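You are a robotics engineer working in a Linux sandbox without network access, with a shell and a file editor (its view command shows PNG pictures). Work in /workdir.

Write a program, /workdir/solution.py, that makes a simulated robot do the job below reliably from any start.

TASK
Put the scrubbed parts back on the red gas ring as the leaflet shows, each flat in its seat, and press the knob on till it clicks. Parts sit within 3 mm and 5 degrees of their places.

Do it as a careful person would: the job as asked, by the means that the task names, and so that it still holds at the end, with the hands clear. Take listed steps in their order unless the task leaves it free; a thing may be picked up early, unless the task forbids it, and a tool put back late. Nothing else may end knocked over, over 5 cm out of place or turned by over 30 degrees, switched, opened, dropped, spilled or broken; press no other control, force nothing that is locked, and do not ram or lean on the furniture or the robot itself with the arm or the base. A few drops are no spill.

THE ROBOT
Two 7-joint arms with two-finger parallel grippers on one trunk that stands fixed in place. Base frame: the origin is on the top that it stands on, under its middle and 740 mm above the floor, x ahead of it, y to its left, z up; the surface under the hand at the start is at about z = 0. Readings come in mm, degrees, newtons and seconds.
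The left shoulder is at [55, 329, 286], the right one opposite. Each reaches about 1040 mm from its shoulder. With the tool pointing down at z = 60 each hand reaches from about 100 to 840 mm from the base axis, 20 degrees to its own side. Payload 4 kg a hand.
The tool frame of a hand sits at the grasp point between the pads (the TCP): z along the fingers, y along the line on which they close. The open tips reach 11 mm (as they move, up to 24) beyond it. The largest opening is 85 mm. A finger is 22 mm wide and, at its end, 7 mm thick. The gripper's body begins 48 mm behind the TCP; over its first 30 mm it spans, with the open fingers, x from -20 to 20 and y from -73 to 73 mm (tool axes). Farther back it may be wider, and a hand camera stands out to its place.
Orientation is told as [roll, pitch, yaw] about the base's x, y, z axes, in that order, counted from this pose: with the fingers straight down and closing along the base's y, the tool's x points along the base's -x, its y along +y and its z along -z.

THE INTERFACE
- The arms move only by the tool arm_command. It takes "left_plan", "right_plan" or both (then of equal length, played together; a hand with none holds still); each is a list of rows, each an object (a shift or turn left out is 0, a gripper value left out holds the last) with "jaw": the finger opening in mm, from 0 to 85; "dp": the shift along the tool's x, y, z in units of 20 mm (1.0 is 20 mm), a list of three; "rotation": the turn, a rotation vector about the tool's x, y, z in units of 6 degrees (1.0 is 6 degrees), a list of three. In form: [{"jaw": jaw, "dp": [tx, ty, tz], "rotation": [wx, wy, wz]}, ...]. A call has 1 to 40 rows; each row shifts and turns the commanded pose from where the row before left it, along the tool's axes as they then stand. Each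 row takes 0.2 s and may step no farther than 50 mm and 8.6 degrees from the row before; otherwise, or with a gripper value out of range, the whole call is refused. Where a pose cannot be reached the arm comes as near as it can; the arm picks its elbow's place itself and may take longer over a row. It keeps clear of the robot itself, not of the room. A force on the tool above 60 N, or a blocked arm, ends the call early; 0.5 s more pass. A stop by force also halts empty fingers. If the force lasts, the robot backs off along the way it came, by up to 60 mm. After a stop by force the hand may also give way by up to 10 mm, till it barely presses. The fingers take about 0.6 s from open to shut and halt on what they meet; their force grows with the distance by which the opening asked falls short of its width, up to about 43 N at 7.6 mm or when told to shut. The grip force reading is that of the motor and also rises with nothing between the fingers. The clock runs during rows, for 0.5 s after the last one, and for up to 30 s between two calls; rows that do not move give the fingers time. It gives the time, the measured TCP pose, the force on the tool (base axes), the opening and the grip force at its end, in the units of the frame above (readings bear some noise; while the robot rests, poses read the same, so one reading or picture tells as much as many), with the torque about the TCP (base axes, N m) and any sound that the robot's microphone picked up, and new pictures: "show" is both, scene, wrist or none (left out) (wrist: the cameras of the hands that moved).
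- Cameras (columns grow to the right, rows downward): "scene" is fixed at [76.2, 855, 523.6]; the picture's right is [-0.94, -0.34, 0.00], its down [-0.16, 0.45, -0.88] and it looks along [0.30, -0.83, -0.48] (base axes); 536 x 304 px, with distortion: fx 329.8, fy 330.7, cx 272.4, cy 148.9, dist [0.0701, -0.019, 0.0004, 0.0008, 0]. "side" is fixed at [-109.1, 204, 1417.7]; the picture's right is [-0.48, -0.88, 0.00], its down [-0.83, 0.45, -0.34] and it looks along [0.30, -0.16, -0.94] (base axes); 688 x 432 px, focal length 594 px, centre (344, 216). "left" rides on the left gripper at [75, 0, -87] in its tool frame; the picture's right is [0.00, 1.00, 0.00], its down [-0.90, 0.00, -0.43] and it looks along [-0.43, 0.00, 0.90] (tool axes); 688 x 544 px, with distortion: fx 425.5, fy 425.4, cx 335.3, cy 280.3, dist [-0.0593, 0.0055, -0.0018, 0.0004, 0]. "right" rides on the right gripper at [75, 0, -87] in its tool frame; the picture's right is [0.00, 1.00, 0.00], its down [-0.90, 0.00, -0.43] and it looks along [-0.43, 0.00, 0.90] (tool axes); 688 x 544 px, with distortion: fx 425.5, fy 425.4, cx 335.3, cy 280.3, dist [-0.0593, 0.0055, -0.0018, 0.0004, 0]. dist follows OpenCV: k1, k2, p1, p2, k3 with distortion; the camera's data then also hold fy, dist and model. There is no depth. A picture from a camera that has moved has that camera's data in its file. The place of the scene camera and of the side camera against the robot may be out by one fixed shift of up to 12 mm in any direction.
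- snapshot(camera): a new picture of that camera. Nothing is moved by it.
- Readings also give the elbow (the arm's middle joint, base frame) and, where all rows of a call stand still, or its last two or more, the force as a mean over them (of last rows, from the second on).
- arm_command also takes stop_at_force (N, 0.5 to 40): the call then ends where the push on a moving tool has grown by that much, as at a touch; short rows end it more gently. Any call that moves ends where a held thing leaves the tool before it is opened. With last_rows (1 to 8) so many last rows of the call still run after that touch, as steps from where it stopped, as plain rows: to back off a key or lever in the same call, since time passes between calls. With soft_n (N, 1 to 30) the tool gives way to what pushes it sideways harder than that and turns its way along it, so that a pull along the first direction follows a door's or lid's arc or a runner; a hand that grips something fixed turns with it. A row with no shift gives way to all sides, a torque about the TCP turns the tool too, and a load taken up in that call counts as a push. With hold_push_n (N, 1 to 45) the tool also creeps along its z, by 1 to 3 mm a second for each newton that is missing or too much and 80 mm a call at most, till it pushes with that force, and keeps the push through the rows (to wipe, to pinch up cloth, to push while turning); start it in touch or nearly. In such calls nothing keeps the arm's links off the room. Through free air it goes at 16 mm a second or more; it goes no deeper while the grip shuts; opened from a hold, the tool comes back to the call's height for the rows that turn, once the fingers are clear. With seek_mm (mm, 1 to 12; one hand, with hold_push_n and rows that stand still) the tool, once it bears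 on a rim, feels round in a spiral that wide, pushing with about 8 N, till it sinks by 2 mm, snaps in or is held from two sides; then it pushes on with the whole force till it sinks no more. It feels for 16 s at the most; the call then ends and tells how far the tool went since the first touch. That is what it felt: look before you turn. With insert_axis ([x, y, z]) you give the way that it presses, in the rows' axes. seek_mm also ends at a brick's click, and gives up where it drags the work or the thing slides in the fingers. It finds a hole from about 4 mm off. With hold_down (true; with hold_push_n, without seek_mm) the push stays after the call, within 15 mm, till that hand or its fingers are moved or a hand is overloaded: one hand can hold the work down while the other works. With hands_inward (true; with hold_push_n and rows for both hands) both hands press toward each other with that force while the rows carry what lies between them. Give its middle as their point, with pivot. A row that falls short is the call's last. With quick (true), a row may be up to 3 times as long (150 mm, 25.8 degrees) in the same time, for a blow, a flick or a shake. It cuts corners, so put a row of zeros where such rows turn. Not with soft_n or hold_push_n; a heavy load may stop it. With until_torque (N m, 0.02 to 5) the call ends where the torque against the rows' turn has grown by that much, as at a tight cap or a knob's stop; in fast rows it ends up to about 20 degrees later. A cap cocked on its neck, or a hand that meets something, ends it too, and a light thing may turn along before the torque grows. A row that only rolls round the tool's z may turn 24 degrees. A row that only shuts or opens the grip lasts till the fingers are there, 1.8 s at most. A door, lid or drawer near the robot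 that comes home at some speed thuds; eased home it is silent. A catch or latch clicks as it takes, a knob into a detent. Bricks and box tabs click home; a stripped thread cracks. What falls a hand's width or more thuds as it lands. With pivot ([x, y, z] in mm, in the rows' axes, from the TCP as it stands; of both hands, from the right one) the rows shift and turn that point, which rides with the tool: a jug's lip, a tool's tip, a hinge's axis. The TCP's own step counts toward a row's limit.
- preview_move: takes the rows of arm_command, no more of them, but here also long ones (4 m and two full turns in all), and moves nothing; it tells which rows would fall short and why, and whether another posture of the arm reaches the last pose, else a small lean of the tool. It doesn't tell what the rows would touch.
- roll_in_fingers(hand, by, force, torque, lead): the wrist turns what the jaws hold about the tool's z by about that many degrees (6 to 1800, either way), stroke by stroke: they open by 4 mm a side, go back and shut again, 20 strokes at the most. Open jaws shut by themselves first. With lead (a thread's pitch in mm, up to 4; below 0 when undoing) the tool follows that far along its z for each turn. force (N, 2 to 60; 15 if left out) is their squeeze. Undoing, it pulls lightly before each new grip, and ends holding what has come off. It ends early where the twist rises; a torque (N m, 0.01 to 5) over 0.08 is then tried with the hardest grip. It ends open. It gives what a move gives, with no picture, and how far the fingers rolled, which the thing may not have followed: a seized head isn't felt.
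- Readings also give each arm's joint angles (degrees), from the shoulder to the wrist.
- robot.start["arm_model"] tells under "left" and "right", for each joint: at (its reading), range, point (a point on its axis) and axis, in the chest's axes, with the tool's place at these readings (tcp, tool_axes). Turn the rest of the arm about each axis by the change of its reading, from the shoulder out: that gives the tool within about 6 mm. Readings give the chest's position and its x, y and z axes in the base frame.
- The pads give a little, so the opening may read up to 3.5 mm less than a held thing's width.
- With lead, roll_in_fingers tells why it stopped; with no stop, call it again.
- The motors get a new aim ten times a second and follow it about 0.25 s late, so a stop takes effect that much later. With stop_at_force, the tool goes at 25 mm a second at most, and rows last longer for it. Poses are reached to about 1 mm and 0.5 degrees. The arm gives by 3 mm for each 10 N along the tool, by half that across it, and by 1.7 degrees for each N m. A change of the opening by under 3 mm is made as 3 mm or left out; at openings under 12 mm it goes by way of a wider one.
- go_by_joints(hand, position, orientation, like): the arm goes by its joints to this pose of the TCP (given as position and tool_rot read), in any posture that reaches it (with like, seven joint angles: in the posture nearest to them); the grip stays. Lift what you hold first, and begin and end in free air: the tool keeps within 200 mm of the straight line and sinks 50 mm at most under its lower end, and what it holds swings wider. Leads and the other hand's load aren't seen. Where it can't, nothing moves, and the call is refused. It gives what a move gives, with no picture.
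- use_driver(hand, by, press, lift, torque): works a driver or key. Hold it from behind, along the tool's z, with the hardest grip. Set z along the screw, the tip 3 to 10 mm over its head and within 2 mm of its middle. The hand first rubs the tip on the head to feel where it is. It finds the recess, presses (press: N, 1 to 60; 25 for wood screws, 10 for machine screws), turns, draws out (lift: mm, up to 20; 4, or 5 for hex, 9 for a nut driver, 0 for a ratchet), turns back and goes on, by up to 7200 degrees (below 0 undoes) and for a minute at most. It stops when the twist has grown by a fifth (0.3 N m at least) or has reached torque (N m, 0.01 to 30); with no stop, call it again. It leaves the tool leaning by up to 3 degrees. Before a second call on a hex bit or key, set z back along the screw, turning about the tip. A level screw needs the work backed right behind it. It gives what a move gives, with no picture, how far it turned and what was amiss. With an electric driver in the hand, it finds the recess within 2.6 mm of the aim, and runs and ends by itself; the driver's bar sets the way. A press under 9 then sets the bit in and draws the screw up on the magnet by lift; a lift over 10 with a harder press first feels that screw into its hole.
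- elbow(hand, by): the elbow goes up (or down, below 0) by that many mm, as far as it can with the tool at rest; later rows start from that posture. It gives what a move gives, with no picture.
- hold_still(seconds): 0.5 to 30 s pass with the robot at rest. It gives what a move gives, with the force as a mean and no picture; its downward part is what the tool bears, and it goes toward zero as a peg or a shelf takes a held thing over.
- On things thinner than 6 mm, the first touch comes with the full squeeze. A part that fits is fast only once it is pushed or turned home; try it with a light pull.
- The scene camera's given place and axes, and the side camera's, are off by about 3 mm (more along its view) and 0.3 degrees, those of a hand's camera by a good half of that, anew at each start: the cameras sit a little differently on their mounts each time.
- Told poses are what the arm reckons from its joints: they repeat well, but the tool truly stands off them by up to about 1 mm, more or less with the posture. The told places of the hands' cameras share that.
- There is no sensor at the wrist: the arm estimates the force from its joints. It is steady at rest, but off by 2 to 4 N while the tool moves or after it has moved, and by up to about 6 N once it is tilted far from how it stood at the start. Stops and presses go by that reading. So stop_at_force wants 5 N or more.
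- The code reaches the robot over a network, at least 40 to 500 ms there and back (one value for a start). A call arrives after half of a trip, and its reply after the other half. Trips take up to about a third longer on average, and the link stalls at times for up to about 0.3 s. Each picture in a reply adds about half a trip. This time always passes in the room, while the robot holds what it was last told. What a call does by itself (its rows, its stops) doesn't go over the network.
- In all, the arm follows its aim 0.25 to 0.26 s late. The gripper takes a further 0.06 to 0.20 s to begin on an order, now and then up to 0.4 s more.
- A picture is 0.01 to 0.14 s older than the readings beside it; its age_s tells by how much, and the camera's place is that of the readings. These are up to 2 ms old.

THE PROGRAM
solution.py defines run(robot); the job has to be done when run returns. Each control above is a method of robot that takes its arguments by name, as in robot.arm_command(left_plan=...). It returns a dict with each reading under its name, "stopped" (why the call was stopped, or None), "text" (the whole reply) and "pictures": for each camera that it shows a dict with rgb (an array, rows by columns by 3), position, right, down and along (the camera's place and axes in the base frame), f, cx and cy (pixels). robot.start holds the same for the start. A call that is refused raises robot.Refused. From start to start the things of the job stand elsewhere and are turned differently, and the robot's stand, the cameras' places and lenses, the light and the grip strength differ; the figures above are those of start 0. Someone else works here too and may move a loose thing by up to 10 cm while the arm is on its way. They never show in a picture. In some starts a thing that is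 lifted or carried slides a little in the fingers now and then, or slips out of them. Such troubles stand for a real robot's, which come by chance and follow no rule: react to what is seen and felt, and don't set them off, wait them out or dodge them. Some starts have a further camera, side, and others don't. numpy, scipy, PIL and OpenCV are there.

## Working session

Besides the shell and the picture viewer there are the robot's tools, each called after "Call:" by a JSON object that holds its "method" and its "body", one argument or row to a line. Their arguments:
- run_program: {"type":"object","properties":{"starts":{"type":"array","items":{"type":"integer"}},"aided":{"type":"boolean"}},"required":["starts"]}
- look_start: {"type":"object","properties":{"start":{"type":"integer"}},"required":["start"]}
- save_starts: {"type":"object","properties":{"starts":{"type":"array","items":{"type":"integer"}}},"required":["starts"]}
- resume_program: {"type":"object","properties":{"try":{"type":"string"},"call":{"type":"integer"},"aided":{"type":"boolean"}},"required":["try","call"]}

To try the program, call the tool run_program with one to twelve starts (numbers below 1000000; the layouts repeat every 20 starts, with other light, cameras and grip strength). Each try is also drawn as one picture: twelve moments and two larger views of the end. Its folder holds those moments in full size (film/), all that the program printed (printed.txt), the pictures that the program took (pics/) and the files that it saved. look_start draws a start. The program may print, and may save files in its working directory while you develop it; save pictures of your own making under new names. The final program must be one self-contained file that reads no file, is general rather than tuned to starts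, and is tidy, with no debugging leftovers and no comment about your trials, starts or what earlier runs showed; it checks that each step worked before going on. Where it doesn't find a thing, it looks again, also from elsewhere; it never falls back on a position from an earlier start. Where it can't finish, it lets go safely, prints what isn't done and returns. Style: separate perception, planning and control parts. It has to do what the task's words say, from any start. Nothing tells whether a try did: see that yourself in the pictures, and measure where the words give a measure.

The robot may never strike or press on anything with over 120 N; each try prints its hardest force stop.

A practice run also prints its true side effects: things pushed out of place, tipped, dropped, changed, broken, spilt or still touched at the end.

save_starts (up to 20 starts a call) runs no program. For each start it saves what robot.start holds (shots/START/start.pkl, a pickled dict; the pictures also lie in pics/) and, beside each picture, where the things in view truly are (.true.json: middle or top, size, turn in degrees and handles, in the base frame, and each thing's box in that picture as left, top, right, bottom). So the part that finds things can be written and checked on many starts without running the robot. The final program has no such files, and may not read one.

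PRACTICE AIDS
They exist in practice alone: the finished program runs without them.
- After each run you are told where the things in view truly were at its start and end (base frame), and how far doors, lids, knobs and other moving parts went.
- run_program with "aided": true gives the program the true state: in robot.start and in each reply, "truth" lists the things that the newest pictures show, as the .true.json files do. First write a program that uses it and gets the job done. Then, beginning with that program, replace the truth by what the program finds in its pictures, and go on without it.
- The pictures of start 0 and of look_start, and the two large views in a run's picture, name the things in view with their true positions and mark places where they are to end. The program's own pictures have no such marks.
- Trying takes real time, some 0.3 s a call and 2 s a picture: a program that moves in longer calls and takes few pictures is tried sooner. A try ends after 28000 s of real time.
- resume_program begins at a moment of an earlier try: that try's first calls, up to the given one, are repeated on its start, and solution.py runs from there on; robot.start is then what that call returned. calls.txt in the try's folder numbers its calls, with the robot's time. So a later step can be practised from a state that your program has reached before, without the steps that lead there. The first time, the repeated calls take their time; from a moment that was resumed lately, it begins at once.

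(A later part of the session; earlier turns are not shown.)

```bash
cd /workdir/dev; cat p7_job.py; cat debug.py; cat x2.py
```

```text
# ----------------------------------------------------------------------------------------------
# Control: the job
# ----------------------------------------------------------------------------------------------

MOST_STEPS = 150
MOST_REPEATS = 5
# Views: offset ahead, height of the camera, pitch, yaw
OVER_TRAY = ((50, 350, 10, 75), (-45, 350, 10, 105))
ROUND_RING = ((0, 360, 10, 0), (0, 290, -10, -15), (0, 260, 15, 30), (0, 270, -10, 55), (0, 350, 10, 100))
NUDGES = ((0, 0), (0, 0), (0.9, 0), (-0.9, 0), (0, 0.9), (0, -0.9))
SITES = [(x, y) for x in (240, 450) for y in (-480, -240, 0, 240, 480)]


class Stuck(Exception):
    """The job can't go on."""


class Job:
    def __init__(self, robot):
        self.hands = [Hand(robot, "right"), Hand(robot, "left")]
        self.scene = Scene()
        self.busy = self.hands[0]  # the hand that has the middle of the table
        self.holding = None        # the plan of the part that is in a hand
        self.handled = None        # the part that was handled last
        self.failures = []         # grips that didn't work out
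        self.prepared = False
        self.checked = True        # nothing has happened that calls for a look at the seats

    def do(self):
        setbacks = Counter()
        for _ in range(MOST_STEPS):
            try:
                if not self.step():
                    return
            except Setback as setback:
                print(f"Setback: {setback}")
                setbacks[self.handled, str(setback)] += 1
                if max(setbacks.values()) > MOST_REPEATS:
                    break
        raise Stuck("there were too many setbacks")

    def step(self):
        """Do what is needed next; False once all is done."""
        scene = self.scene
        to_do = [kind for kind in LEAFLET_ORDER if kind not in scene.seated]
        in_the_way = [kind for kind in LEAFLET_ORDER[LEAFLET_ORDER.index(to_do[0]) + 1:]
                      if kind is not KNOB and scene.is_on_ring(kind)] if to_do else []
        if not self.prepared:
            self.prepare()
        elif self.holding:
            self.set_down()
        elif self.handled in scene.missing():
            self.search(self.handled)
        elif not self.checked:
            self.inspect()
        elif not to_do:
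            return False
        elif in_the_way:
            self.put_aside(in_the_way[-1])
        elif to_do[0] in scene.missing():
            self.search(to_do[0])
        else:
            self.install(to_do[0])
        return True

    def finish(self):
        """Let go, clear the hands and tell what isn't done."""
        undone = [kind.name for kind in LEAFLET_ORDER if kind not in self.scene.seated]
        print("Not done: " + ", ".join(undone) if undone else "All parts are seated and the knob has clicked on.")
        for _ in range(4):
            try:
                if self.holding:
                    self.set_down()
            except Setback as setback:
                print(f"Setback: {setback}")
        self.busy.park()

    def call_on(self, hand):
        """Give the middle of the table to this hand, with its arm fit to work there."""
        if self.busy is not hand:
            self.busy.park()
        self.busy = hand
        if hand.is_wound:
            hand.unwind()

    # Looking

    def view_from(self, hand, tool):
        self.call_on(hand)
        hand.move(*hand.way_to(tool), jaw=85)
        return hand.look()

    def views_of(self, hand, centre, viewpoints):
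        return [self.view_from(hand, viewpoint(centre + (ahead, 0, 0), height - centre[2], pitch, hand.side * yaw))
                for ahead, height, pitch, yaw in viewpoints]

    def views_round(self, hand, centre):
        return [self.view_from(hand, tool) for tool in viewpoints_round(hand, centre, 330 - centre[2])]

    def prepare(self):
        for hand in self.hands[::-1]:
            hand.unwind()
        self.find_ring()
        for hand in self.hands:
            self.calibrate(hand)
            self.survey(hand)
        self.prepared = True

    def find_ring(self):
        for x, y, turned in ((350, 50, 24), (400, -80, 48), (400, 180, 48)):
            views = self.views_of(self.hands[0], np.array([x, y, PLATE]), [(0, 370, 10, 0)])
            if self.scene.find_ring(views[0], (x, y), range(-turned, turned + 1, 4)):
                return
        raise Stuck("the gas ring wasn't found")

    def calibrate(self, hand):
        views = self.views_of(hand, apply(self.scene.ring, (-14, 0, PLATE)), ROUND_RING)
        mount, ring, count = calibrate(views, self.scene.ring)
        if count < 3:
            hand.park()
            raise Setback("the gas ring isn't where it was")
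        hand.mount, self.scene.ring = mount, upright(*ring[:2, 3], 0, yaw_of(ring))

    def survey(self, hand):
        """Find the tray on this hand's side and the parts in it."""
        centre = self.scene.ring[:3, 3] + (-15, hand.side * 320, 0)
        views = self.views_of(hand, centre, OVER_TRAY)
        self.scene.find_tray(views, centre)
        self.scene.find_upright(self.scene.missing(), views, centre, 210)

    def search(self, kind):
        """Look for a part where it was last seen, then all over the table; note what else has been moved."""
        scene = self.scene
        last = scene.last_seen.get(kind, scene.ring[:3, 3])[:2]
        for x, y in [last, *sorted(SITES, key=lambda site: np.linalg.norm(site - last))]:
            centre = np.array([x, y, scene.floor_at((x, y, 0))])
            views = self.views_round(self.hands[int(y > scene.ring[1, 3])], centre)
            close = [other for other, place in scene.loose.items() if np.linalg.norm(place[:2, 3] - (x, y)) < 140]
            scene.find_upright([other for other in close if not scene.see_part(other, views)], views, centre, 180)
            scene.find_fallen(kind, views, centre, 130)
            if kind in scene.loose:
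                return
        raise Stuck(f"the {kind.name} wasn't found")

    def inspect(self):
        views = self.views_round(self.busy, apply(self.scene.ring, (-25, 0, PLATE + 30)))
        if self.scene.see_ring(views).score < LIKELY:
            self.find_ring()
        else:
            self.scene.check_seats(views)
            self.checked = True

    def confirm(self, kind, view):
        """See that the part is still where it was, else look for it close by."""
        last = self.scene.loose[kind]
        if not self.scene.see_part(kind, [view]):
            self.scene.forget(kind, last)
            if tilt_of(last) < 2:
                self.scene.find_upright([kind], [view], last[:3, 3], 120)
        if kind not in self.scene.loose or np.linalg.norm(step_between(last, self.scene.loose[kind])[:3]) > 4:
            raise Setback(f"the {kind.name} isn't where it was")

    def measure_hold(self, plan, view):
        """Note how the part now lies in the fingers; False if it isn't seen there."""
        fit = self.scene.see_held(plan.kind, plan.grip, view, plan.part)
        plan.in_doubt = fit.score < LIKELY
        if not plan.in_doubt:
            plan.hold = inverse(plan.hand.tool) @ fit.place
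        return not plan.in_doubt

    def sight(self, plan, *way, **options):
        """Go on, then measure the held part and the gas ring in one picture. Gives the gas ring's pose."""
        view = plan.hand.look(*way, **options)
        if not (self.has_hold(plan) and self.measure_hold(plan, view)):
            raise Setback(f"the {plan.kind.name} isn't in the fingers as it should be")
        if best_goal(plan, self.scene, [(0, plan.goal)], AWKWARD)[0] is None:
            raise Setback(f"the {plan.kind.name} can't be seated as it is held")
        ring = self.scene.see_ring([view], [(plan.kind.shape, plan.part)])
        if ring.score < LIKELY:
            raise Setback("the gas ring isn't where it was")
        return ring.place

    # Handling

    def install(self, kind):
        scene = self.scene
        plan = plan_pick(kind, scene, self.hands, self.failures, to_seat=True)
        if plan is None:
            return self.put_aside(kind)
        self.pick(plan)
        self.lift(plan)
        plan.hand.heard = ""
        self.lower(plan, self.sight(plan, *self.way_over(plan), stride=plan.grip.pace))
        self.release(plan)
        if kind is KNOB and kind in scene.loose:
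            self.press_knob(plan.hand)
        if kind not in scene.seated:
            raise Setback(f"the {kind.name} doesn't sit right")
        self.checked = kind is not KNOB

    def put_aside(self, kind):
        """Take a part in any way and stand it upright in a free place."""
        plan = plan_pick(kind, self.scene, self.hands, self.failures, to_seat=False)
        if plan is None:
            raise Stuck(f"the {kind.name} can't be gripped")
        self.pick(plan)
        if plan.by_underside:
            self.hand_over(plan)
        self.set_down()

    def has_hold(self, plan):
        return -3 < plan.hand.opening - plan.grip.width < 2.5

    def close_on(self, plan, tool):
        """Feel the last way in to a grip and shut the fingers; back out if that fails."""
        hand = plan.hand
        out = backed(tool, (tool[:3, 3] - hand.tool[:3, 3]) @ tool[:3, 2] - 4)
        hand.feel(out, tool)
        if hand.is_at(tool, 3):
            hand.set_jaw(0)
            if self.has_hold(plan):
                return
            hand.set_jaw(plan.opening)
        hand.move(backed(out, 20), stride=10)
        self.failures.append((hand, tool))
        raise Setback(f"the fingers got no hold of the {plan.kind.name}")

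    def pick(self, plan):
        kind, hand, scene = plan.kind, plan.hand, self.scene
        self.call_on(hand)
        self.handled, scene.loose[kind] = kind, scene.place_of(kind)
        scene.seated.pop(kind, None)
        scene.clicked &= kind is not KNOB
        tool = scene.loose[kind] @ plan.take
        top = scene.obstacles(None, tool[:3, 3], 130)[:, 2].max(initial=80)
        self.confirm(kind, hand.look(*hand.way_to(backed(tool, (tool[2, 3] - top - 50) / tool[2, 2])), jaw=plan.opening))
        self.confirm(kind, hand.look(backed(scene.loose[kind] @ plan.take, (plan.depth + 12) / abs(plan.take[2, 2])), stride=25))
        place = scene.loose[kind]
        scene.forget(kind, place)
        self.checked = False
        self.close_on(plan, place @ plan.take)
        self.holding = plan

    def lift(self, plan):
        """Raise a part straight up, clear of all round it, and see how it hangs."""
        hand = plan.hand
        self.measure_hold(plan, hand.look(raised(hand.tool, safe_height(plan, self.scene, hand.tool)), stride=plan.grip.pace))

    def way_over(self, plan):
        """The way that carries a part to above its goal."""
        hover = plan.tool_over(self.scene.ring, UP * (plan.kind.entry + 30))
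        return plan.hand.way_to(hover, safe_height(plan, self.scene, hover))[:-1]

    def lower(self, plan, ring):
        """Ease a part into its seat; lift it and try again, a little aside, while it lands on a rim."""
        kind, hand = plan.kind, plan.hand
        aim = self.scene.play_of(kind.host) / 2
        for x, y in NUDGES:
            ring = self.sight(plan, *(plan.tool_over(ring, aim + UP * (kind.entry + gap)) for gap in (12, 3)), stride=0.6 * plan.grip.pace)
            hand.feel(*(plan.tool_over(ring, aim + (x, y, height)) for height in (kind.entry + 1.5, -1.5)), stride=2)
            if kind is KNOB and plan.part[2, 3] > PLATE + 6:
                hand.move(rest=5, hold_push_n=10, seek_mm=2.5)
            ring = self.sight(plan)
            if (misfit(kind, inverse(ring) @ plan.part) < (1.7, 6 if kind is KNOB else 2.3, 2.5)).all():
                return
            hand.go(shifted(hand.tool, UP * (kind.entry + 4)), stride=4)
        raise Setback(f"the {kind.name} won't go into its seat")

    def press_knob(self, hand):
        """Press the knob home with the shut fingertips, since a grip on it would slide."""
        scene, place = self.scene, self.scene.loose[KNOB]
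        if (misfit(KNOB, inverse(scene.ring) @ place) > 6).any():
            raise Setback("the knob isn't on its spindle")
        touch = backed(pose(apply(place, UP * KNOB.height), tool_axes(0, 0, tool_yaw(hand.tool))), fingertip(0))
        hand.set_jaw(0)
        hand.go(backed(touch, 8), stride=10)
        for force in (30, 38):
            if not scene.clicked:
                hand.move(backed(touch, -20), stride=2, stop_at_force=force)
                scene.clicked = "snap" in hand.heard or "click" in hand.heard
        hand.go(backed(touch, 10), stride=5)
        scene.check_part(KNOB, place, [hand.look(backed(touch, 40), jaw=85)])

    def release(self, plan):
        """Let go, rise and see how the part was left."""
        hand, place = plan.hand, plan.part
        self.scene.forget(plan.kind, place)
        hand.set_jaw(plan.grip.width + 4)
        self.holding = None
        clear = shifted(hand.tool, UP * (plan.depth + 8))
        hand.go(clear, stride=5)
        self.scene.check_part(plan.kind, place, [hand.look(shifted(clear, UP * 30), jaw=85)])

    def set_down(self):
        """Stand the held part in a free place, if it is still in the fingers."""
        plan, hand = self.holding, self.holding.hand
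        hand.move(rest=2)
        if hand.opening < 2:
            self.scene.forget(plan.kind, plan.part)
            self.holding = None
            return
        self.lift(plan)
        self.call_on(hand)
        goal, _ = best_goal(plan, self.scene, free_places(plan, self.scene))
        if goal is not None:
            plan.goal = goal
            if self.measure_hold(plan, hand.look(*self.way_over(plan), stride=plan.grip.pace)):
                level = plan.tool_over(self.scene.ring, 0)
                hand.go(at_height(level, plan.hang(level) + 40), stride=0.6 * plan.grip.pace)
        hand.feel(at_height(hand.tool, 0))
        self.release(plan)

    def hand_over(self, first):
        """Give a part that is held by its underside to the other hand, which takes it by its top."""
        giver, taker = first.hand, self.hands[first.hand is self.hands[0]]
        if not self.measure_hold(first, giver.look(*giver.way_to(giver.post(250, 45), 240), stride=first.grip.pace)):
            raise Setback(f"the {first.kind.name} isn't in the fingers as it should be")
        if taker.is_wound:
            taker.unwind()
        offer, take, second = plan_handover(first, taker)
        try:
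            giver.go(offer, stride=20)
            taker.go(taker.post(300), backed(take, 110), backed(take, second.depth + 15), stride=20, jaw=second.opening)
            self.close_on(second, take)
        except Setback:
            taker.move(backed(taker.tool, 60), taker.post(500))
            giver.move(giver.post(250, 45), stride=20)
            raise
        giver.set_jaw(first.opening)
        self.holding, self.busy = second, taker
        giver.move(backed(offer, first.depth + 15), stride=5)
        giver.move(backed(offer, 110), giver.post(500))
        taker.go(taker.post(200), stride=20)


def run(robot):
    job = Job(robot)
    try:
        job.do()
    except (Stuck, robot.Refused) as reason:
        print(f"Stopped: {reason}")
    finally:
        job.finish()

import pickle as _pickle, time as _time
np.set_printoptions(precision=2, suppress=True, linewidth=250)
_count = [0]
def log(*a):
    with open('log.txt', 'a') as f: print(*a, file=f)
_print = print
def print(*a, **k):
    _print(*a, **k)
    if not k: log('PRINT', *a)
def log(*a):
    with open('log.txt', 'a') as f: _print(*a, file=f)
def desc(T): return f"{T[:3,3]} yaw {yaw_of(T):.2f} tilt {tilt_of(T):.2f}"
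_JOB = []
_init = Job.__init__
def _keep(self, robot): _init(self, robot); _JOB.append(self)
Job.__init__ = _keep
def _truths(reply):
    t = reply.get('truth') or []; t = t['things'] if isinstance(t, dict) else t
    return {x['name']: x for x in t if 'centre' in x}
_look = Hand.look
def _saving_look(self, *a, **k):
    view = _look(self, *a, **k)
    pic = dict(self.reply['pictures'][self.name]); pic['rgb'] = cv2.imencode('.png', pic['rgb'])[1]
    _count[0] += 1
    view.number = _count[0]; job = _JOB[-1]; sc = job.scene
    state = dict(ring=sc.ring, trays=sc.trays, stands=sc.stands, loose={k.name: p for k, p in sc.loose.items()}, seated={k.name: p for k, p in sc.seated.items()},
                 last_seen={k.name: p for k, p in sc.last_seen.items()}, clicked=sc.clicked)
    _pickle.dump(dict(pic=pic, tool=self.tool, opening=self.opening, mount=self.mount, hand=self.name, time=self.reply['time'], truth=self.reply.get('truth'), state=state), open(f'v{_count[0]:03d}.pkl', 'wb'))
    t = _truths(self.reply).get(job.handled.name) if job.handled else None
    log(f'  [view {_count[0]} {self.name} t={self.reply["time"]} cpu={_time.process_time():.0f}]', f'TRUE {job.handled.name} {t["centre"]} tilt {t.get("tilt")}' if t else '')
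    return view
Hand.look = _saving_look
_move = Hand.move
def _loud(self, *goals, **options):
    want = goals[-1] if goals else self.tool
    ok = _move(self, *goals, **options)
    log(f'  [{self.name[0]} t={self.reply["time"]}', self.reading('position'), self.reading('tool_rot'), 'err', np.round(step_between(want, self.tool), 1).tolist(), 'F', self.reading('ft_force'), 'jaw', self.opening, self.reading('gripper_force'),
          'J', np.round(self.reading('joint angles')).astype(int).tolist(), (self.reply['stopped'] or '')[:90], self.reply.get('heard') or '', ']')
    return ok
Hand.move = _loud
_fit_part = Scene.fit_part
def _loud_fit(self, kind, guess, spread, views):
    fit = _fit_part(self, kind, guess, spread, views)
    if fit.score > .4 or spread[0] != 3: log('    fit', kind.name, round(fit.score, 2), round(fit.proof, 2), round(fit.merit), desc(fit.place), step_between(guess, fit.place))
    return fit
Scene.fit_part = _loud_fit
_see_held = Scene.see_held
def _loud_held(self, kind, grip, view, guess):
    fit = _see_held(self, kind, grip, view, guess)
    log('    held', kind.name, round(fit.score, 2), desc(fit.place), step_between(guess, fit.place))
    return fit
Scene.see_held = _loud_held
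_see_ring = Scene.see_ring
def _loud_ring(self, *a, **k):
    fit = _see_ring(self, *a, **k)
    log('    ring', round(fit.score, 2), step_between(self.ring, fit.place))
    return fit
Scene.see_ring = _loud_ring
_misfit = misfit
def misfit(kind, on_ring):
    r = _misfit(kind, on_ring)
    if r[0] < 8: log('    misfit', kind.name, r, on_ring[:3, 3] - kind.seat)
    return r
_plan_pick = plan_pick
def plan_pick(kind, scene, hands, failures, to_seat):
    t = _time.process_time(); p = _plan_pick(kind, scene, hands, failures, to_seat)
    if p is None: log('PLAN', kind.name, 'NONE', to_seat)
    else:
        tool = scene.place_of(kind) @ p.take
        log('PLAN', kind.name, p.hand.name, 'part', desc(scene.place_of(kind)), f'tool yaw {tool_yaw(tool):.0f} slant {180 - tilt_of(tool):.0f} lean {180 - tilt_of(p.take):.0f} open {p.opening}', to_seat, f'{_time.process_time() - t:.1f}s')
    return p
def _announce(name):
    f = getattr(Job, name)
    def g(self, *a, **k):
        log('==', name, *[x.name if isinstance(x, (Kind, Hand)) else x.kind.name for x in a if isinstance(x, (Kind, Hand, Transfer))])
        return f(self, *a, **k)
    setattr(Job, name, g)
for _n in 'prepare survey search inspect install put_aside lift lower press_knob release set_down hand_over'.split(): _announce(_n)
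_book = Scene.book
def _loud_book(self, kind, place):
    log('  BOOK', kind.name, desc(place)); _book(self, kind, place)
Scene.book = _loud_book
_step = Job.step
def _capped(self):
    if max(h.reply['time'] for h in self.hands) > 1300: raise Stuck('DEV time cap')
    return _step(self)
Job.step = _capped

_rng = []
_dropped = set()
_pick = Job.pick
DROP_SALT, DROP_COUNT = 3, 3
def _dropping(self, plan):
    _pick(self, plan)
    if not _rng:
        _rng.append(np.random.default_rng([DROP_SALT, int(abs(self.scene.ring[0, 3]) * 1000)]))
        _rng.append([LEAFLET_ORDER[i] for i in _rng[0].permutation(9)[:DROP_COUNT]])
    rng, victims = _rng
    if plan.kind not in victims or plan.kind in _dropped or plan.goal is None: return
    _dropped.add(plan.kind)
    hand = plan.hand
    way = self.way_over(plan)
    f = rng.choice([0.05, rng.random(), rng.random()])
    mid = moved(way[0], step_between(way[0], way[-1]) * f)
    tilt = heading(rng.uniform(0, 360)) * rng.uniform(0, 25)
    mid = moved(mid, np.r_[0, 0, 5, tilt])
    if hand.move(way[0], mid, stride=plan.grip.pace) or not hand.reply['stopped']:
        hand.move(rest=3, jaw=min(85, plan.grip.width + 12))
        hand.move(shifted(hand.tool, UP * 30), stride=10)
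        hand.set_jaw(0)
    hand.cramped = False
    raise Setback(f'INJECTED drop of {plan.kind.name} at {f:.2f} tilt {np.linalg.norm(tilt):.0f}')
Job.pick = _dropping
_search = Job.search
def _judged(self, kind):
    _search(self, kind)
    t = _truths(self.busy.reply).get(kind.name); p = self.scene.loose[kind]
    _print(f'  found {kind.name} {np.round(apply(p, UP * kind.height / 2))} tilt {tilt_of(p):.0f}; true', t and (t['centre'], t['tilt']))
    log(f'FOUND {kind.name} {np.round(apply(p, UP * kind.height / 2))} tilt {tilt_of(p):.0f}; true', t and (t['centre'], t['tilt']))
Job.search = _judged
```

```bash
cd /workdir/dev; cat p[0-9]_*.py > ../solution.py; python3 -m py_compile ../solution.py; mkdir -p final1; cp p[0-9]_*.py final1/; cp ../solution.py final1/solution_final1.py; grep -n "open(\|pickle\|truth" ../solution.py; wc ../solution.py
```

```text
 1514  9231 75073 ../solution.py
```

Call:
{"method": "run_program", "body": {
  "starts": [100,101,102,103,104,105,106,107,108,109]
}}

```text
start 100: the program ran to its end; ended at 371 s after 164 calls; force stops 0; side effects: none; picture: runs/019_start100/film.png
truly, at the start (base frame, mm): gas ring middle [366.0, 14.0, 40.0], turned -85.0 degrees; drip dish middle [434.0, 295.0, 11.0], turned -85.0 degrees; burner base middle [258.0, 254.0, 22.0], turned -85.0 degrees; large crown middle [270.0, -284.0, 13.0], turned -76.0 degrees; cover ring middle [300.0, -405.0, 9.0], turned -76.0 degrees; small crown middle [470.0, 422.0, 17.0], turned -85.0 degrees; burner cap middle [405.0, 416.0, 9.0], turned -85.0 degrees; pan support middle [458.0, -305.0, 42.0], turned -76.0 degrees; pot trivet middle [263.0, 373.0, 12.0], turned -85.0 degrees; control knob middle [348.0, 411.0, 14.0], turned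 -85.0 degrees; gas ring leaflet middle [649.0, -14.0, 133.0], turned -90.0 degrees; burner tray middle [353.0, 323.0, 9.0], turned -85.0 degrees; trivet tray middle [388.0, -322.0, 7.0], turned -76.0 degrees
truly, at the end (base frame, mm): gas ring middle [366.0, 14.0, 40.0], turned -85.0 degrees; drip dish middle [379.0, 15.0, 69.0], turned -85.0 degrees; burner base middle [379.0, 15.0, 84.0], turned -84.0 degrees; large crown middle [380.0, 15.0, 94.0], turned -84.0 degrees; cover ring middle [380.0, 16.0, 104.0], turned -85.0 degrees; small crown middle [380.0, 15.0, 105.0], turned -92.0 degrees; burner cap middle [380.0, 15.0, 118.0], turned -91.0 degrees; pan support middle [380.0, 15.0, 100.0], turned -85.0 degrees; pot trivet middle [381.0, 14.0, 140.0], turned -85.0 degrees; control knob middle [250.0, 4.0, 72.0], turned -85.0 degrees; orange cloth middle [363.0, -570.0, 26.0], its own corners [[437.0, -607.0, 3.0], [354.0, -523.0, 3.0], [266.0, -515.0, 3.0], [362.0, -694.0, 3.0]], 28% lying open; burner tray middle [353.0, 323.0, 9.0], turned -85.0 degrees; trivet tray middle [388.0, -322.0, 7.0], turned -76.0 degrees; soap box middle [230.0, -740.0, 17.0], turned -86.0 degrees; steel wool box middle [140.0, -740.0, 20.0], turned -93.0 degrees; polish tin middle [50.0, -750.0, 16.0], turned -90.0 degrees
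All parts are seated and the knob has clicked on.

start 101: the program ran to its end; ended at 400 s after 164 calls; force stops 0; side effects: none; picture: runs/019_start101/film.png
truly, at the start (base frame, mm): gas ring middle [377.0, 15.0, 40.0], turned -92.0 degrees; drip dish middle [423.0, 292.0, 11.0], turned -88.0 degrees; burner base middle [246.0, 262.0, 22.0], turned -88.0 degrees; large crown middle [240.0, -281.0, 13.0], turned -81.0 degrees; cover ring middle [259.0, -405.0, 9.0], turned -81.0 degrees; small crown middle [467.0, 416.0, 17.0], turned -88.0 degrees; burner cap middle [402.0, 414.0, 9.0], turned -88.0 degrees; pan support middle [425.0, -318.0, 42.0], turned -81.0 degrees; pot trivet middle [257.0, 380.0, 12.0], turned -88.0 degrees; control knob middle [345.0, 413.0, 14.0], turned -88.0 degrees; burner tray middle [344.0, 325.0, 9.0], turned -88.0 degrees; gas ring leaflet middle [649.0, -14.0, 133.0], turned -90.0 degrees; trivet tray middle [354.0, -329.0, 7.0], turned -81.0 degrees
truly, at the end (base frame, mm): gas ring middle [377.0, 15.0, 40.0], turned -92.0 degrees; drip dish middle [392.0, 14.0, 69.0], turned -92.0 degrees; burner base middle [391.0, 13.0, 84.0], turned -91.0 degrees; large crown middle [391.0, 14.0, 94.0], turned -87.0 degrees; cover ring middle [391.0, 15.0, 104.0], turned -92.0 degrees; small crown middle [392.0, 13.0, 105.0], turned -92.0 degrees; burner cap middle [392.0, 14.0, 118.0], turned -92.0 degrees; pan support middle [392.0, 14.0, 100.0], turned -91.0 degrees; pot trivet middle [392.0, 15.0, 140.0], turned -92.0 degrees; control knob middle [261.0, 18.0, 72.0], turned -92.0 degrees; orange cloth middle [363.0, -570.0, 26.0], its own corners [[437.0, -607.0, 3.0], [354.0, -523.0, 3.0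], [266.0, -515.0, 3.0], [362.0, -694.0, 3.0]], 28% lying open; trivet tray middle [354.0, -329.0, 7.0], turned -81.0 degrees; burner tray middle [344.0, 325.0, 9.0], turned -88.0 degrees; soap box middle [230.0, -740.0, 17.0], turned -86.0 degrees; steel wool box middle [140.0, -740.0, 20.0], turned -93.0 degrees; polish tin middle [50.0, -750.0, 16.0], turned -90.0 degrees
Setback: the large crown isn't where it was
All parts are seated and the knob has clicked on.

start 102: the program ran to its end; ended at 369 s after 160 calls; force stops 0; side effects: none; picture: runs/019_start102/film.png
truly, at the start (base frame, mm): gas ring middle [384.0, 108.0, 40.0], turned -89.0 degrees; drip dish middle [419.0, 378.0, 11.0], turned -94.0 degrees; burner base middle [240.0, 364.0, 22.0], turned -94.0 degrees; large crown middle [236.0, -186.0, 13.0], turned -76.0 degrees; cover ring middle [267.0, -307.0, 9.0], turned -76.0 degrees; small crown middle [474.0, 498.0, 17.0], turned -94.0 degrees; burner cap middle [409.0, 502.0, 9.0], turned -94.0 degrees; pan support middle [423.0, -205.0, 42.0], turned -76.0 degrees; pot trivet middle [262.0, 481.0, 12.0], turned -94.0 degrees; control knob middle [352.0, 505.0, 14.0], turned -94.0 degrees; gas ring leaflet middle [649.0, 86.0, 133.0], turned -90.0 degrees; burner tray middle [343.0, 418.0, 9.0], turned -94.0 degrees; trivet tray middle [354.0, -223.0, 7.0], turned -76.0 degrees
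truly, at the end (base frame, mm): gas ring middle [384.0, 108.0, 40.0], turned -89.0 degrees; drip dish middle [399.0, 108.0, 69.0], turned -88.0 degrees; burner base middle [398.0, 108.0, 84.0], turned -89.0 degrees; large crown middle [398.0, 109.0, 94.0], turned -89.0 degrees; cover ring middle [399.0, 109.0, 104.0], turned -90.0 degrees; small crown middle [398.0, 108.0, 105.0], turned -89.0 degrees; burner cap middle [399.0, 108.0, 118.0], turned -88.0 degrees; pan support middle [398.0, 108.0, 100.0], turned -89.0 degrees; pot trivet middle [399.0, 108.0, 140.0], turned -89.0 degrees; control knob middle [268.0, 105.0, 72.0], turned -89.0 degrees; orange cloth middle [363.0, -470.0, 26.0], its own corners [[437.0, -507.0, 3.0], [354.0, -423.0, 3.0], [266.0, -415.0, 3.0], [362.0, -594.0, 3.0]], 28% lying open; burner tray middle [343.0, 418.0, 9.0], turned -94.0 degrees; soap box middle [230.0, -640.0, 17.0], turned -86.0 degrees; steel wool box middle [140.0, -640.0, 20.0], turned -93.0 degrees; trivet tray middle [354.0, -223.0, 7.0], turned -76.0 degrees; polish tin middle [50.0, -650.0, 16.0], turned -90.0 degrees
truly, parts that move: brown carton left top flap turns from 90 (shut) to 0 (open) degrees: 0 at the start, 0 to 0 on the way, 0 at the end
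All parts are seated and the knob has clicked on.

start 103: the program ran to its end; ended at 515 s after 209 calls; force stops 0; side effects: none; picture: runs/019_start103/film.png
truly, at the start (base frame, mm): gas ring middle [345.0, 21.0, 40.0], turned -91.0 degrees; drip dish middle [430.0, 280.0, 11.0], turned -88.0 degrees; burner base middle [252.0, 250.0, 22.0], turned -88.0 degrees; large crown middle [248.0, -261.0, 13.0], turned -79.0 degrees; cover ring middle [272.0, -383.0, 9.0], turned -79.0 degrees; small crown middle [473.0, 405.0, 17.0], turned -88.0 degrees; burner cap middle [408.0, 403.0, 9.0], turned -88.0 degrees; pan support middle [434.0, -290.0, 42.0], turned -79.0 degrees; pot trivet middle [264.0, 368.0, 12.0], turned -88.0 degrees; control knob middle [351.0, 401.0, 14.0], turned -88.0 degrees; burner tray middle [351.0, 313.0, 9.0], turned -88.0 degrees; gas ring leaflet middle [649.0, -14.0, 133.0], turned -90.0 degrees; trivet tray middle [363.0, -304.0, 7.0], turned -79.0 degrees
truly, at the end (base frame, mm): gas ring middle [345.0, 21.0, 40.0], turned -91.0 degrees; drip dish middle [360.0, 21.0, 69.0], turned -90.0 degrees; burner base middle [360.0, 20.0, 84.0], turned -91.0 degrees; large crown middle [359.0, 21.0, 94.0], turned -93.0 degrees; cover ring middle [359.0, 21.0, 104.0], turned -90.0 degrees; small crown middle [359.0, 21.0, 105.0], turned -86.0 degrees; burner cap middle [359.0, 21.0, 118.0], turned -87.0 degrees; pan support middle [360.0, 22.0, 100.0], turned -91.0 degrees; pot trivet middle [360.0, 22.0, 140.0], turned -91.0 degrees; control knob middle [229.0, 23.0, 72.0], turned -87.0 degrees; orange cloth middle [363.0, -570.0, 26.0], its own corners [[437.0, -607.0, 3.0], [354.0, -523.0, 3.0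], [266.0, -515.0, 3.0], [362.0, -694.0, 3.0]], 28% lying open; burner tray middle [351.0, 313.0, 9.0], turned -88.0 degrees; trivet tray middle [363.0, -303.0, 7.0], turned -79.0 degrees; soap box middle [230.0, -740.0, 17.0], turned -86.0 degrees; steel wool box middle [140.0, -740.0, 20.0], turned -93.0 degrees; polish tin middle [50.0, -750.0, 16.0], turned -90.0 degrees
Setback: stopped in row 5 (right hand): the held thing left the tool; the commanded pose is now the measured one
Setback: the pan support can't be seated as it is held
All parts are seated and the knob has clicked on.

start 104: the program ran to its end; ended at 421 s after 162 calls; force stops 0; side effects: none; picture: runs/019_start104/film.png
truly, at the start (base frame, mm): gas ring middle [362.0, 25.0, 40.0], turned -92.0 degrees; drip dish middle [448.0, 275.0, 11.0], turned -90.0 degrees; burner base middle [270.0, 250.0, 22.0], turned -90.0 degrees; large crown middle [245.0, -229.0, 13.0], turned -88.0 degrees; cover ring middle [250.0, -353.0, 9.0], turned -88.0 degrees; small crown middle [495.0, 398.0, 17.0], turned -90.0 degrees; burner cap middle [430.0, 398.0, 9.0], turned -90.0 degrees; pan support middle [424.0, -287.0, 42.0], turned -88.0 degrees; pot trivet middle [285.0, 368.0, 12.0], turned -90.0 degrees; control knob middle [373.0, 398.0, 14.0], turned -90.0 degrees; gas ring leaflet middle [649.0, -14.0, 133.0], turned -90.0 degrees; burner tray middle [370.0, 310.0, 9.0], turned -90.0 degrees; trivet tray middle [352.0, -290.0, 7.0], turned -88.0 degrees
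truly, at the end (base frame, mm): gas ring middle [362.0, 25.0, 40.0], turned -92.0 degrees; drip dish middle [375.0, 25.0, 69.0], turned -91.0 degrees; burner base middle [376.0, 24.0, 84.0], turned -92.0 degrees; large crown middle [377.0, 24.0, 94.0], turned -90.0 degrees; cover ring middle [377.0, 25.0, 104.0], turned -91.0 degrees; small crown middle [376.0, 25.0, 105.0], turned -92.0 degrees; burner cap middle [376.0, 24.0, 118.0], turned -91.0 degrees; pan support middle [376.0, 24.0, 100.0], turned -92.0 degrees; pot trivet middle [376.0, 25.0, 140.0], turned -92.0 degrees; control knob middle [246.0, 29.0, 72.0], turned -92.0 degrees; orange cloth middle [363.0, -570.0, 26.0], its own corners [[437.0, -607.0, 3.0], [354.0, -523.0, 3.0], [266.0, -515.0, 3.0], [362.0, -694.0, 3.0]], 28% lying open; burner tray middle [370.0, 310.0, 9.0], turned -90.0 degrees; trivet tray middle [352.0, -290.0, 7.0], turned -88.0 degrees; soap box middle [230.0, -740.0, 17.0], turned -86.0 degrees; steel wool box middle [140.0, -740.0, 20.0], turned -93.0 degrees
All parts are seated and the knob has clicked on.

start 105: the program ran to its end; ended at 424 s after 162 calls; force stops 0; side effects: none; picture: runs/019_start105/film.png
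truly, at the start (base frame, mm): gas ring middle [372.0, 12.0, 40.0], turned -91.0 degrees; drip dish middle [438.0, 297.0, 11.0], turned -86.0 degrees; burner base middle [262.0, 259.0, 22.0], turned -86.0 degrees; large crown middle [242.0, -256.0, 13.0], turned -82.0 degrees; cover ring middle [259.0, -379.0, 9.0], turned -82.0 degrees; small crown middle [477.0, 423.0, 17.0], turned -86.0 degrees; burner cap middle [412.0, 418.0, 9.0], turned -86.0 degrees; pan support middle [426.0, -297.0, 42.0], turned -82.0 degrees; pot trivet middle [269.0, 378.0, 12.0], turned -86.0 degrees; control knob middle [355.0, 414.0, 14.0], turned -86.0 degrees; burner tray middle [358.0, 326.0, 9.0], turned -86.0 degrees; gas ring leaflet middle [649.0, -14.0, 133.0], turned -90.0 degrees; trivet tray middle [355.0, -306.0, 7.0], turned -82.0 degrees
truly, at the end (base frame, mm): gas ring middle [372.0, 12.0, 40.0], turned -91.0 degrees; drip dish middle [386.0, 11.0, 69.0], turned -92.0 degrees; burner base middle [386.0, 11.0, 84.0], turned -91.0 degrees; large crown middle [386.0, 12.0, 94.0], turned -88.0 degrees; cover ring middle [386.0, 12.0, 104.0], turned -92.0 degrees; small crown middle [386.0, 10.0, 105.0], turned -91.0 degrees; burner cap middle [386.0, 10.0, 118.0], turned -91.0 degrees; pan support middle [386.0, 11.0, 100.0], turned -91.0 degrees; pot trivet middle [386.0, 11.0, 140.0], turned -91.0 degrees; control knob middle [256.0, 14.0, 72.0], turned -90.0 degrees; orange cloth middle [363.0, -570.0, 26.0], its own corners [[437.0, -607.0, 3.0], [354.0, -523.0, 3.0], [266.0, -515.0, 3.0], [362.0, -694.0, 3.0]], 28% lying open; burner tray middle [358.0, 326.0, 9.0], turned -86.0 degrees; trivet tray middle [355.0, -306.0, 7.0], turned -82.0 degrees; soap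 box middle [230.0, -740.0, 17.0], turned -86.0 degrees; steel wool box middle [140.0, -740.0, 20.0], turned -93.0 degrees; polish tin middle [50.0, -750.0, 16.0], turned -90.0 degrees
All parts are seated and the knob has clicked on.

start 106: the program ran to its end; ended at 360 s after 162 calls; force stops 0; side effects: none; picture: runs/019_start106/film.png
truly, at the start (base frame, mm): gas ring middle [360.0, 9.0, 40.0], turned -88.0 degrees; drip dish middle [422.0, 283.0, 11.0], turned -91.0 degrees; burner base middle [243.0, 262.0, 22.0], turned -91.0 degrees; large crown middle [265.0, -290.0, 13.0], turned -81.0 degrees; cover ring middle [285.0, -413.0, 9.0], turned -81.0 degrees; small crown middle [471.0, 405.0, 17.0], turned -91.0 degrees; burner cap middle [406.0, 407.0, 9.0], turned -91.0 degrees; pan support middle [450.0, -325.0, 42.0], turned -81.0 degrees; pot trivet middle [261.0, 380.0, 12.0], turned -91.0 degrees; control knob middle [349.0, 408.0, 14.0], turned -91.0 degrees; burner tray middle [344.0, 320.0, 9.0], turned -91.0 degrees; gas ring leaflet middle [649.0, -14.0, 133.0], turned -90.0 degrees; trivet tray middle [379.0, -337.0, 7.0], turned -81.0 degrees
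truly, at the end (base frame, mm): gas ring middle [360.0, 9.0, 40.0], turned -88.0 degrees; drip dish middle [373.0, 11.0, 69.0], turned -87.0 degrees; burner base middle [374.0, 9.0, 84.0], turned -88.0 degrees; large crown middle [374.0, 9.0, 94.0], turned -88.0 degrees; cover ring middle [375.0, 10.0, 104.0], turned -88.0 degrees; small crown middle [374.0, 10.0, 105.0], turned -88.0 degrees; burner cap middle [374.0, 10.0, 118.0], turned -88.0 degrees; pan support middle [374.0, 10.0, 100.0], turned -88.0 degrees; pot trivet middle [374.0, 10.0, 140.0], turned -88.0 degrees; control knob middle [244.0, 5.0, 72.0], turned -88.0 degrees; orange cloth middle [363.0, -570.0, 26.0], its own corners [[437.0, -607.0, 3.0], [354.0, -523.0, 3.0], [266.0, -515.0, 3.0], [362.0, -694.0, 3.0]], 28% lying open; trivet tray middle [379.0, -337.0, 7.0], turned -81.0 degrees; burner tray middle [344.0, 320.0, 9.0], turned -91.0 degrees; soap box middle [230.0, -740.0, 17.0], turned -86.0 degrees; steel wool box middle [140.0, -740.0, 20.0], turned -93.0 degrees; polish tin middle [50.0, -750.0, 16.0], turned -90.0 degrees
All parts are seated and the knob has clicked on.

start 107: the program ran to its end; ended at 361 s after 160 calls; force stops 0; side effects: none; picture: runs/019_start107/film.png
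truly, at the start (base frame, mm): gas ring middle [373.0, 116.0, 40.0], turned -93.0 degrees; drip dish middle [430.0, 372.0, 11.0], turned -90.0 degrees; burner base middle [252.0, 345.0, 22.0], turned -90.0 degrees; large crown middle [256.0, -180.0, 13.0], turned -76.0 degrees; cover ring middle [287.0, -301.0, 9.0], turned -76.0 degrees; small crown middle [476.0, 495.0, 17.0], turned -90.0 degrees; burner cap middle [411.0, 495.0, 9.0], turned -90.0 degrees; pan support middle [443.0, -199.0, 42.0], turned -76.0 degrees; pot trivet middle [266.0, 464.0, 12.0], turned -90.0 degrees; control knob middle [354.0, 494.0, 14.0], turned -90.0 degrees; burner tray middle [352.0, 406.0, 9.0], turned -90.0 degrees; gas ring leaflet middle [649.0, 86.0, 133.0], turned -90.0 degrees; trivet tray middle [374.0, -217.0, 7.0], turned -76.0 degrees
truly, at the end (base frame, mm): gas ring middle [373.0, 116.0, 40.0], turned -93.0 degrees; drip dish middle [387.0, 116.0, 69.0], turned -92.0 degrees; burner base middle [387.0, 116.0, 84.0], turned -93.0 degrees; large crown middle [387.0, 116.0, 94.0], turned -92.0 degrees; cover ring middle [387.0, 116.0, 104.0], turned -93.0 degrees; small crown middle [387.0, 116.0, 105.0], turned -92.0 degrees; burner cap middle [388.0, 116.0, 118.0], turned -92.0 degrees; pan support middle [387.0, 115.0, 100.0], turned -93.0 degrees; pot trivet middle [388.0, 115.0, 140.0], turned -92.0 degrees; control knob middle [257.0, 122.0, 72.0], turned -93.0 degrees; orange cloth middle [363.0, -470.0, 26.0], its own corners [[437.0, -507.0, 3.0], [354.0, -423.0, 3.0], [266.0, -415.0, 3.0], [362.0, -594.0, 3.0]], 28% lying open; burner tray middle [352.0, 406.0, 9.0], turned -90.0 degrees; soap box middle [230.0, -640.0, 17.0], turned -86.0 degrees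; steel wool box middle [140.0, -640.0, 20.0], turned -93.0 degrees; trivet tray middle [374.0, -217.0, 7.0], turned -76.0 degrees; polish tin middle [50.0, -650.0, 16.0], turned -90.0 degrees
All parts are seated and the knob has clicked on.

start 108: the program ran to its end; ended at 408 s after 162 calls; force stops 0; side effects: none; picture: runs/019_start108/film.png
truly, at the start (base frame, mm): gas ring middle [368.0, 9.0, 40.0], turned -87.0 degrees; drip dish middle [425.0, 272.0, 11.0], turned -94.0 degrees; burner base middle [246.0, 259.0, 22.0], turned -94.0 degrees; large crown middle [254.0, -273.0, 13.0], turned -80.0 degrees; cover ring middle [275.0, -397.0, 9.0], turned -80.0 degrees; small crown middle [480.0, 391.0, 17.0], turned -94.0 degrees; burner cap middle [416.0, 396.0, 9.0], turned -94.0 degrees; pan support middle [439.0, -307.0, 42.0], turned -80.0 degrees; pot trivet middle [269.0, 376.0, 12.0], turned -94.0 degrees; control knob middle [359.0, 400.0, 14.0], turned -94.0 degrees; gas ring leaflet middle [649.0, -14.0, 133.0], turned -90.0 degrees; burner tray middle [350.0, 312.0, 9.0], turned -94.0 degrees
truly, at the end (base frame, mm): gas ring middle [368.0, 9.0, 40.0], turned -87.0 degrees; drip dish middle [381.0, 10.0, 69.0], turned -88.0 degrees; burner base middle [382.0, 10.0, 84.0], turned -87.0 degrees; large crown middle [382.0, 9.0, 94.0], turned -87.0 degrees; cover ring middle [382.0, 10.0, 104.0], turned -86.0 degrees; small crown middle [382.0, 9.0, 105.0], turned -87.0 degrees; burner cap middle [382.0, 9.0, 118.0], turned -87.0 degrees; pan support middle [381.0, 9.0, 100.0], turned -87.0 degrees; pot trivet middle [381.0, 9.0, 140.0], turned -87.0 degrees; control knob middle [252.0, 3.0, 72.0],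 turned -88.0 degrees; orange cloth middle [363.0, -570.0, 26.0], its own corners [[437.0, -607.0, 3.0], [354.0, -523.0, 3.0], [266.0, -515.0, 3.0], [362.0, -694.0, 3.0]], 28% lying open; trivet tray middle [368.0, -320.0, 7.0], turned -80.0 degrees; burner tray middle [350.0, 312.0, 9.0], turned -94.0 degrees; soap box middle [230.0, -740.0, 17.0], turned -86.0 degrees; steel wool box middle [140.0, -740.0, 20.0], turned -93.0 degrees
All parts are seated and the knob has clicked on.

start 109: the program ran to its end; ended at 405 s after 166 calls; force stops 0; side effects: none; picture: runs/019_start109/film.png
truly, at the start (base frame, mm): gas ring middle [354.0, 1.0, 40.0], turned -90.0 degrees; drip dish middle [439.0, 284.0, 11.0], turned -92.0 degrees; burner base middle [261.0, 265.0, 22.0], turned -92.0 degrees; large crown middle [247.0, -284.0, 13.0], turned -78.0 degrees; cover ring middle [274.0, -406.0, 9.0], turned -78.0 degrees; small crown middle [490.0, 405.0, 17.0], turned -92.0 degrees; burner cap middle [425.0, 408.0, 9.0], turned -92.0 degrees; pan support middle [434.0, -310.0, 42.0], turned -78.0 degrees; pot trivet middle [279.0, 382.0, 12.0], turned -92.0 degrees; control knob middle [368.0, 409.0, 14.0], turned -92.0 degrees; burner tray middle [362.0, 321.0, 9.0], turned -92.0 degrees; gas ring leaflet middle [649.0, -14.0, 133.0], turned -90.0 degrees; trivet tray middle [364.0, -325.0, 7.0], turned -78.0 degrees
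truly, at the end (base frame, mm): gas ring middle [354.0, 1.0, 40.0], turned -90.0 degrees; drip dish middle [368.0, 0.0, 69.0], turned -90.0 degrees; burner base middle [368.0, 0.0, 84.0], turned -90.0 degrees; large crown middle [368.0, 1.0, 94.0], turned -87.0 degrees; cover ring middle [369.0, 1.0, 104.0], turned -89.0 degrees; small crown middle [369.0, 1.0, 105.0], turned -90.0 degrees; burner cap middle [368.0, 0.0, 118.0], turned -90.0 degrees; pan support middle [369.0, 1.0, 100.0], turned -90.0 degrees; pot trivet middle [369.0, 1.0, 140.0], turned -90.0 degrees; control knob middle [238.0, 1.0, 72.0], turned -89.0 degrees; orange cloth middle [363.0, -570.0, 26.0], its own corners [[437.0, -607.0, 3.0], [354.0, -523.0, 3.0], [266.0, -515.0, 3.0], [362.0, -694.0, 3.0]], 28% lying open; trivet tray middle [364.0, -325.0, 7.0], turned -78.0 degrees; burner tray middle [362.0, 322.0, 9.0], turned -92.0 degrees; soap box middle [230.0, -740.0, 17.0], turned -86.0 degrees; steel wool box middle [140.0, -740.0, 20.0], turned -93.0 degrees; polish tin middle [50.0, -750.0, 16.0], turned -90.0 degrees
All parts are seated and the knob has clicked on.
```

```bash
cd /workdir; ls runs/019_start103; cat runs/019_start103/printed.txt | head -20; ls runs/019_start103/film
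```

```text
calls.txt
film
film.png
pics
printed.txt
solution.py
Setback: stopped in row 5 (right hand): the held thing left the tool; the commanded pose is now the measured one
Setback: the pan support can't be seated as it is held
All parts are seated and the knob has clicked on.
00_0s.png
01_38s.png
02_63s.png
03_92s.png
04_119s.png
05_153s.png
06_182s.png
07_234s.png
08_292s.png
09_360s.png
10_422s.png
11_515s.png
```

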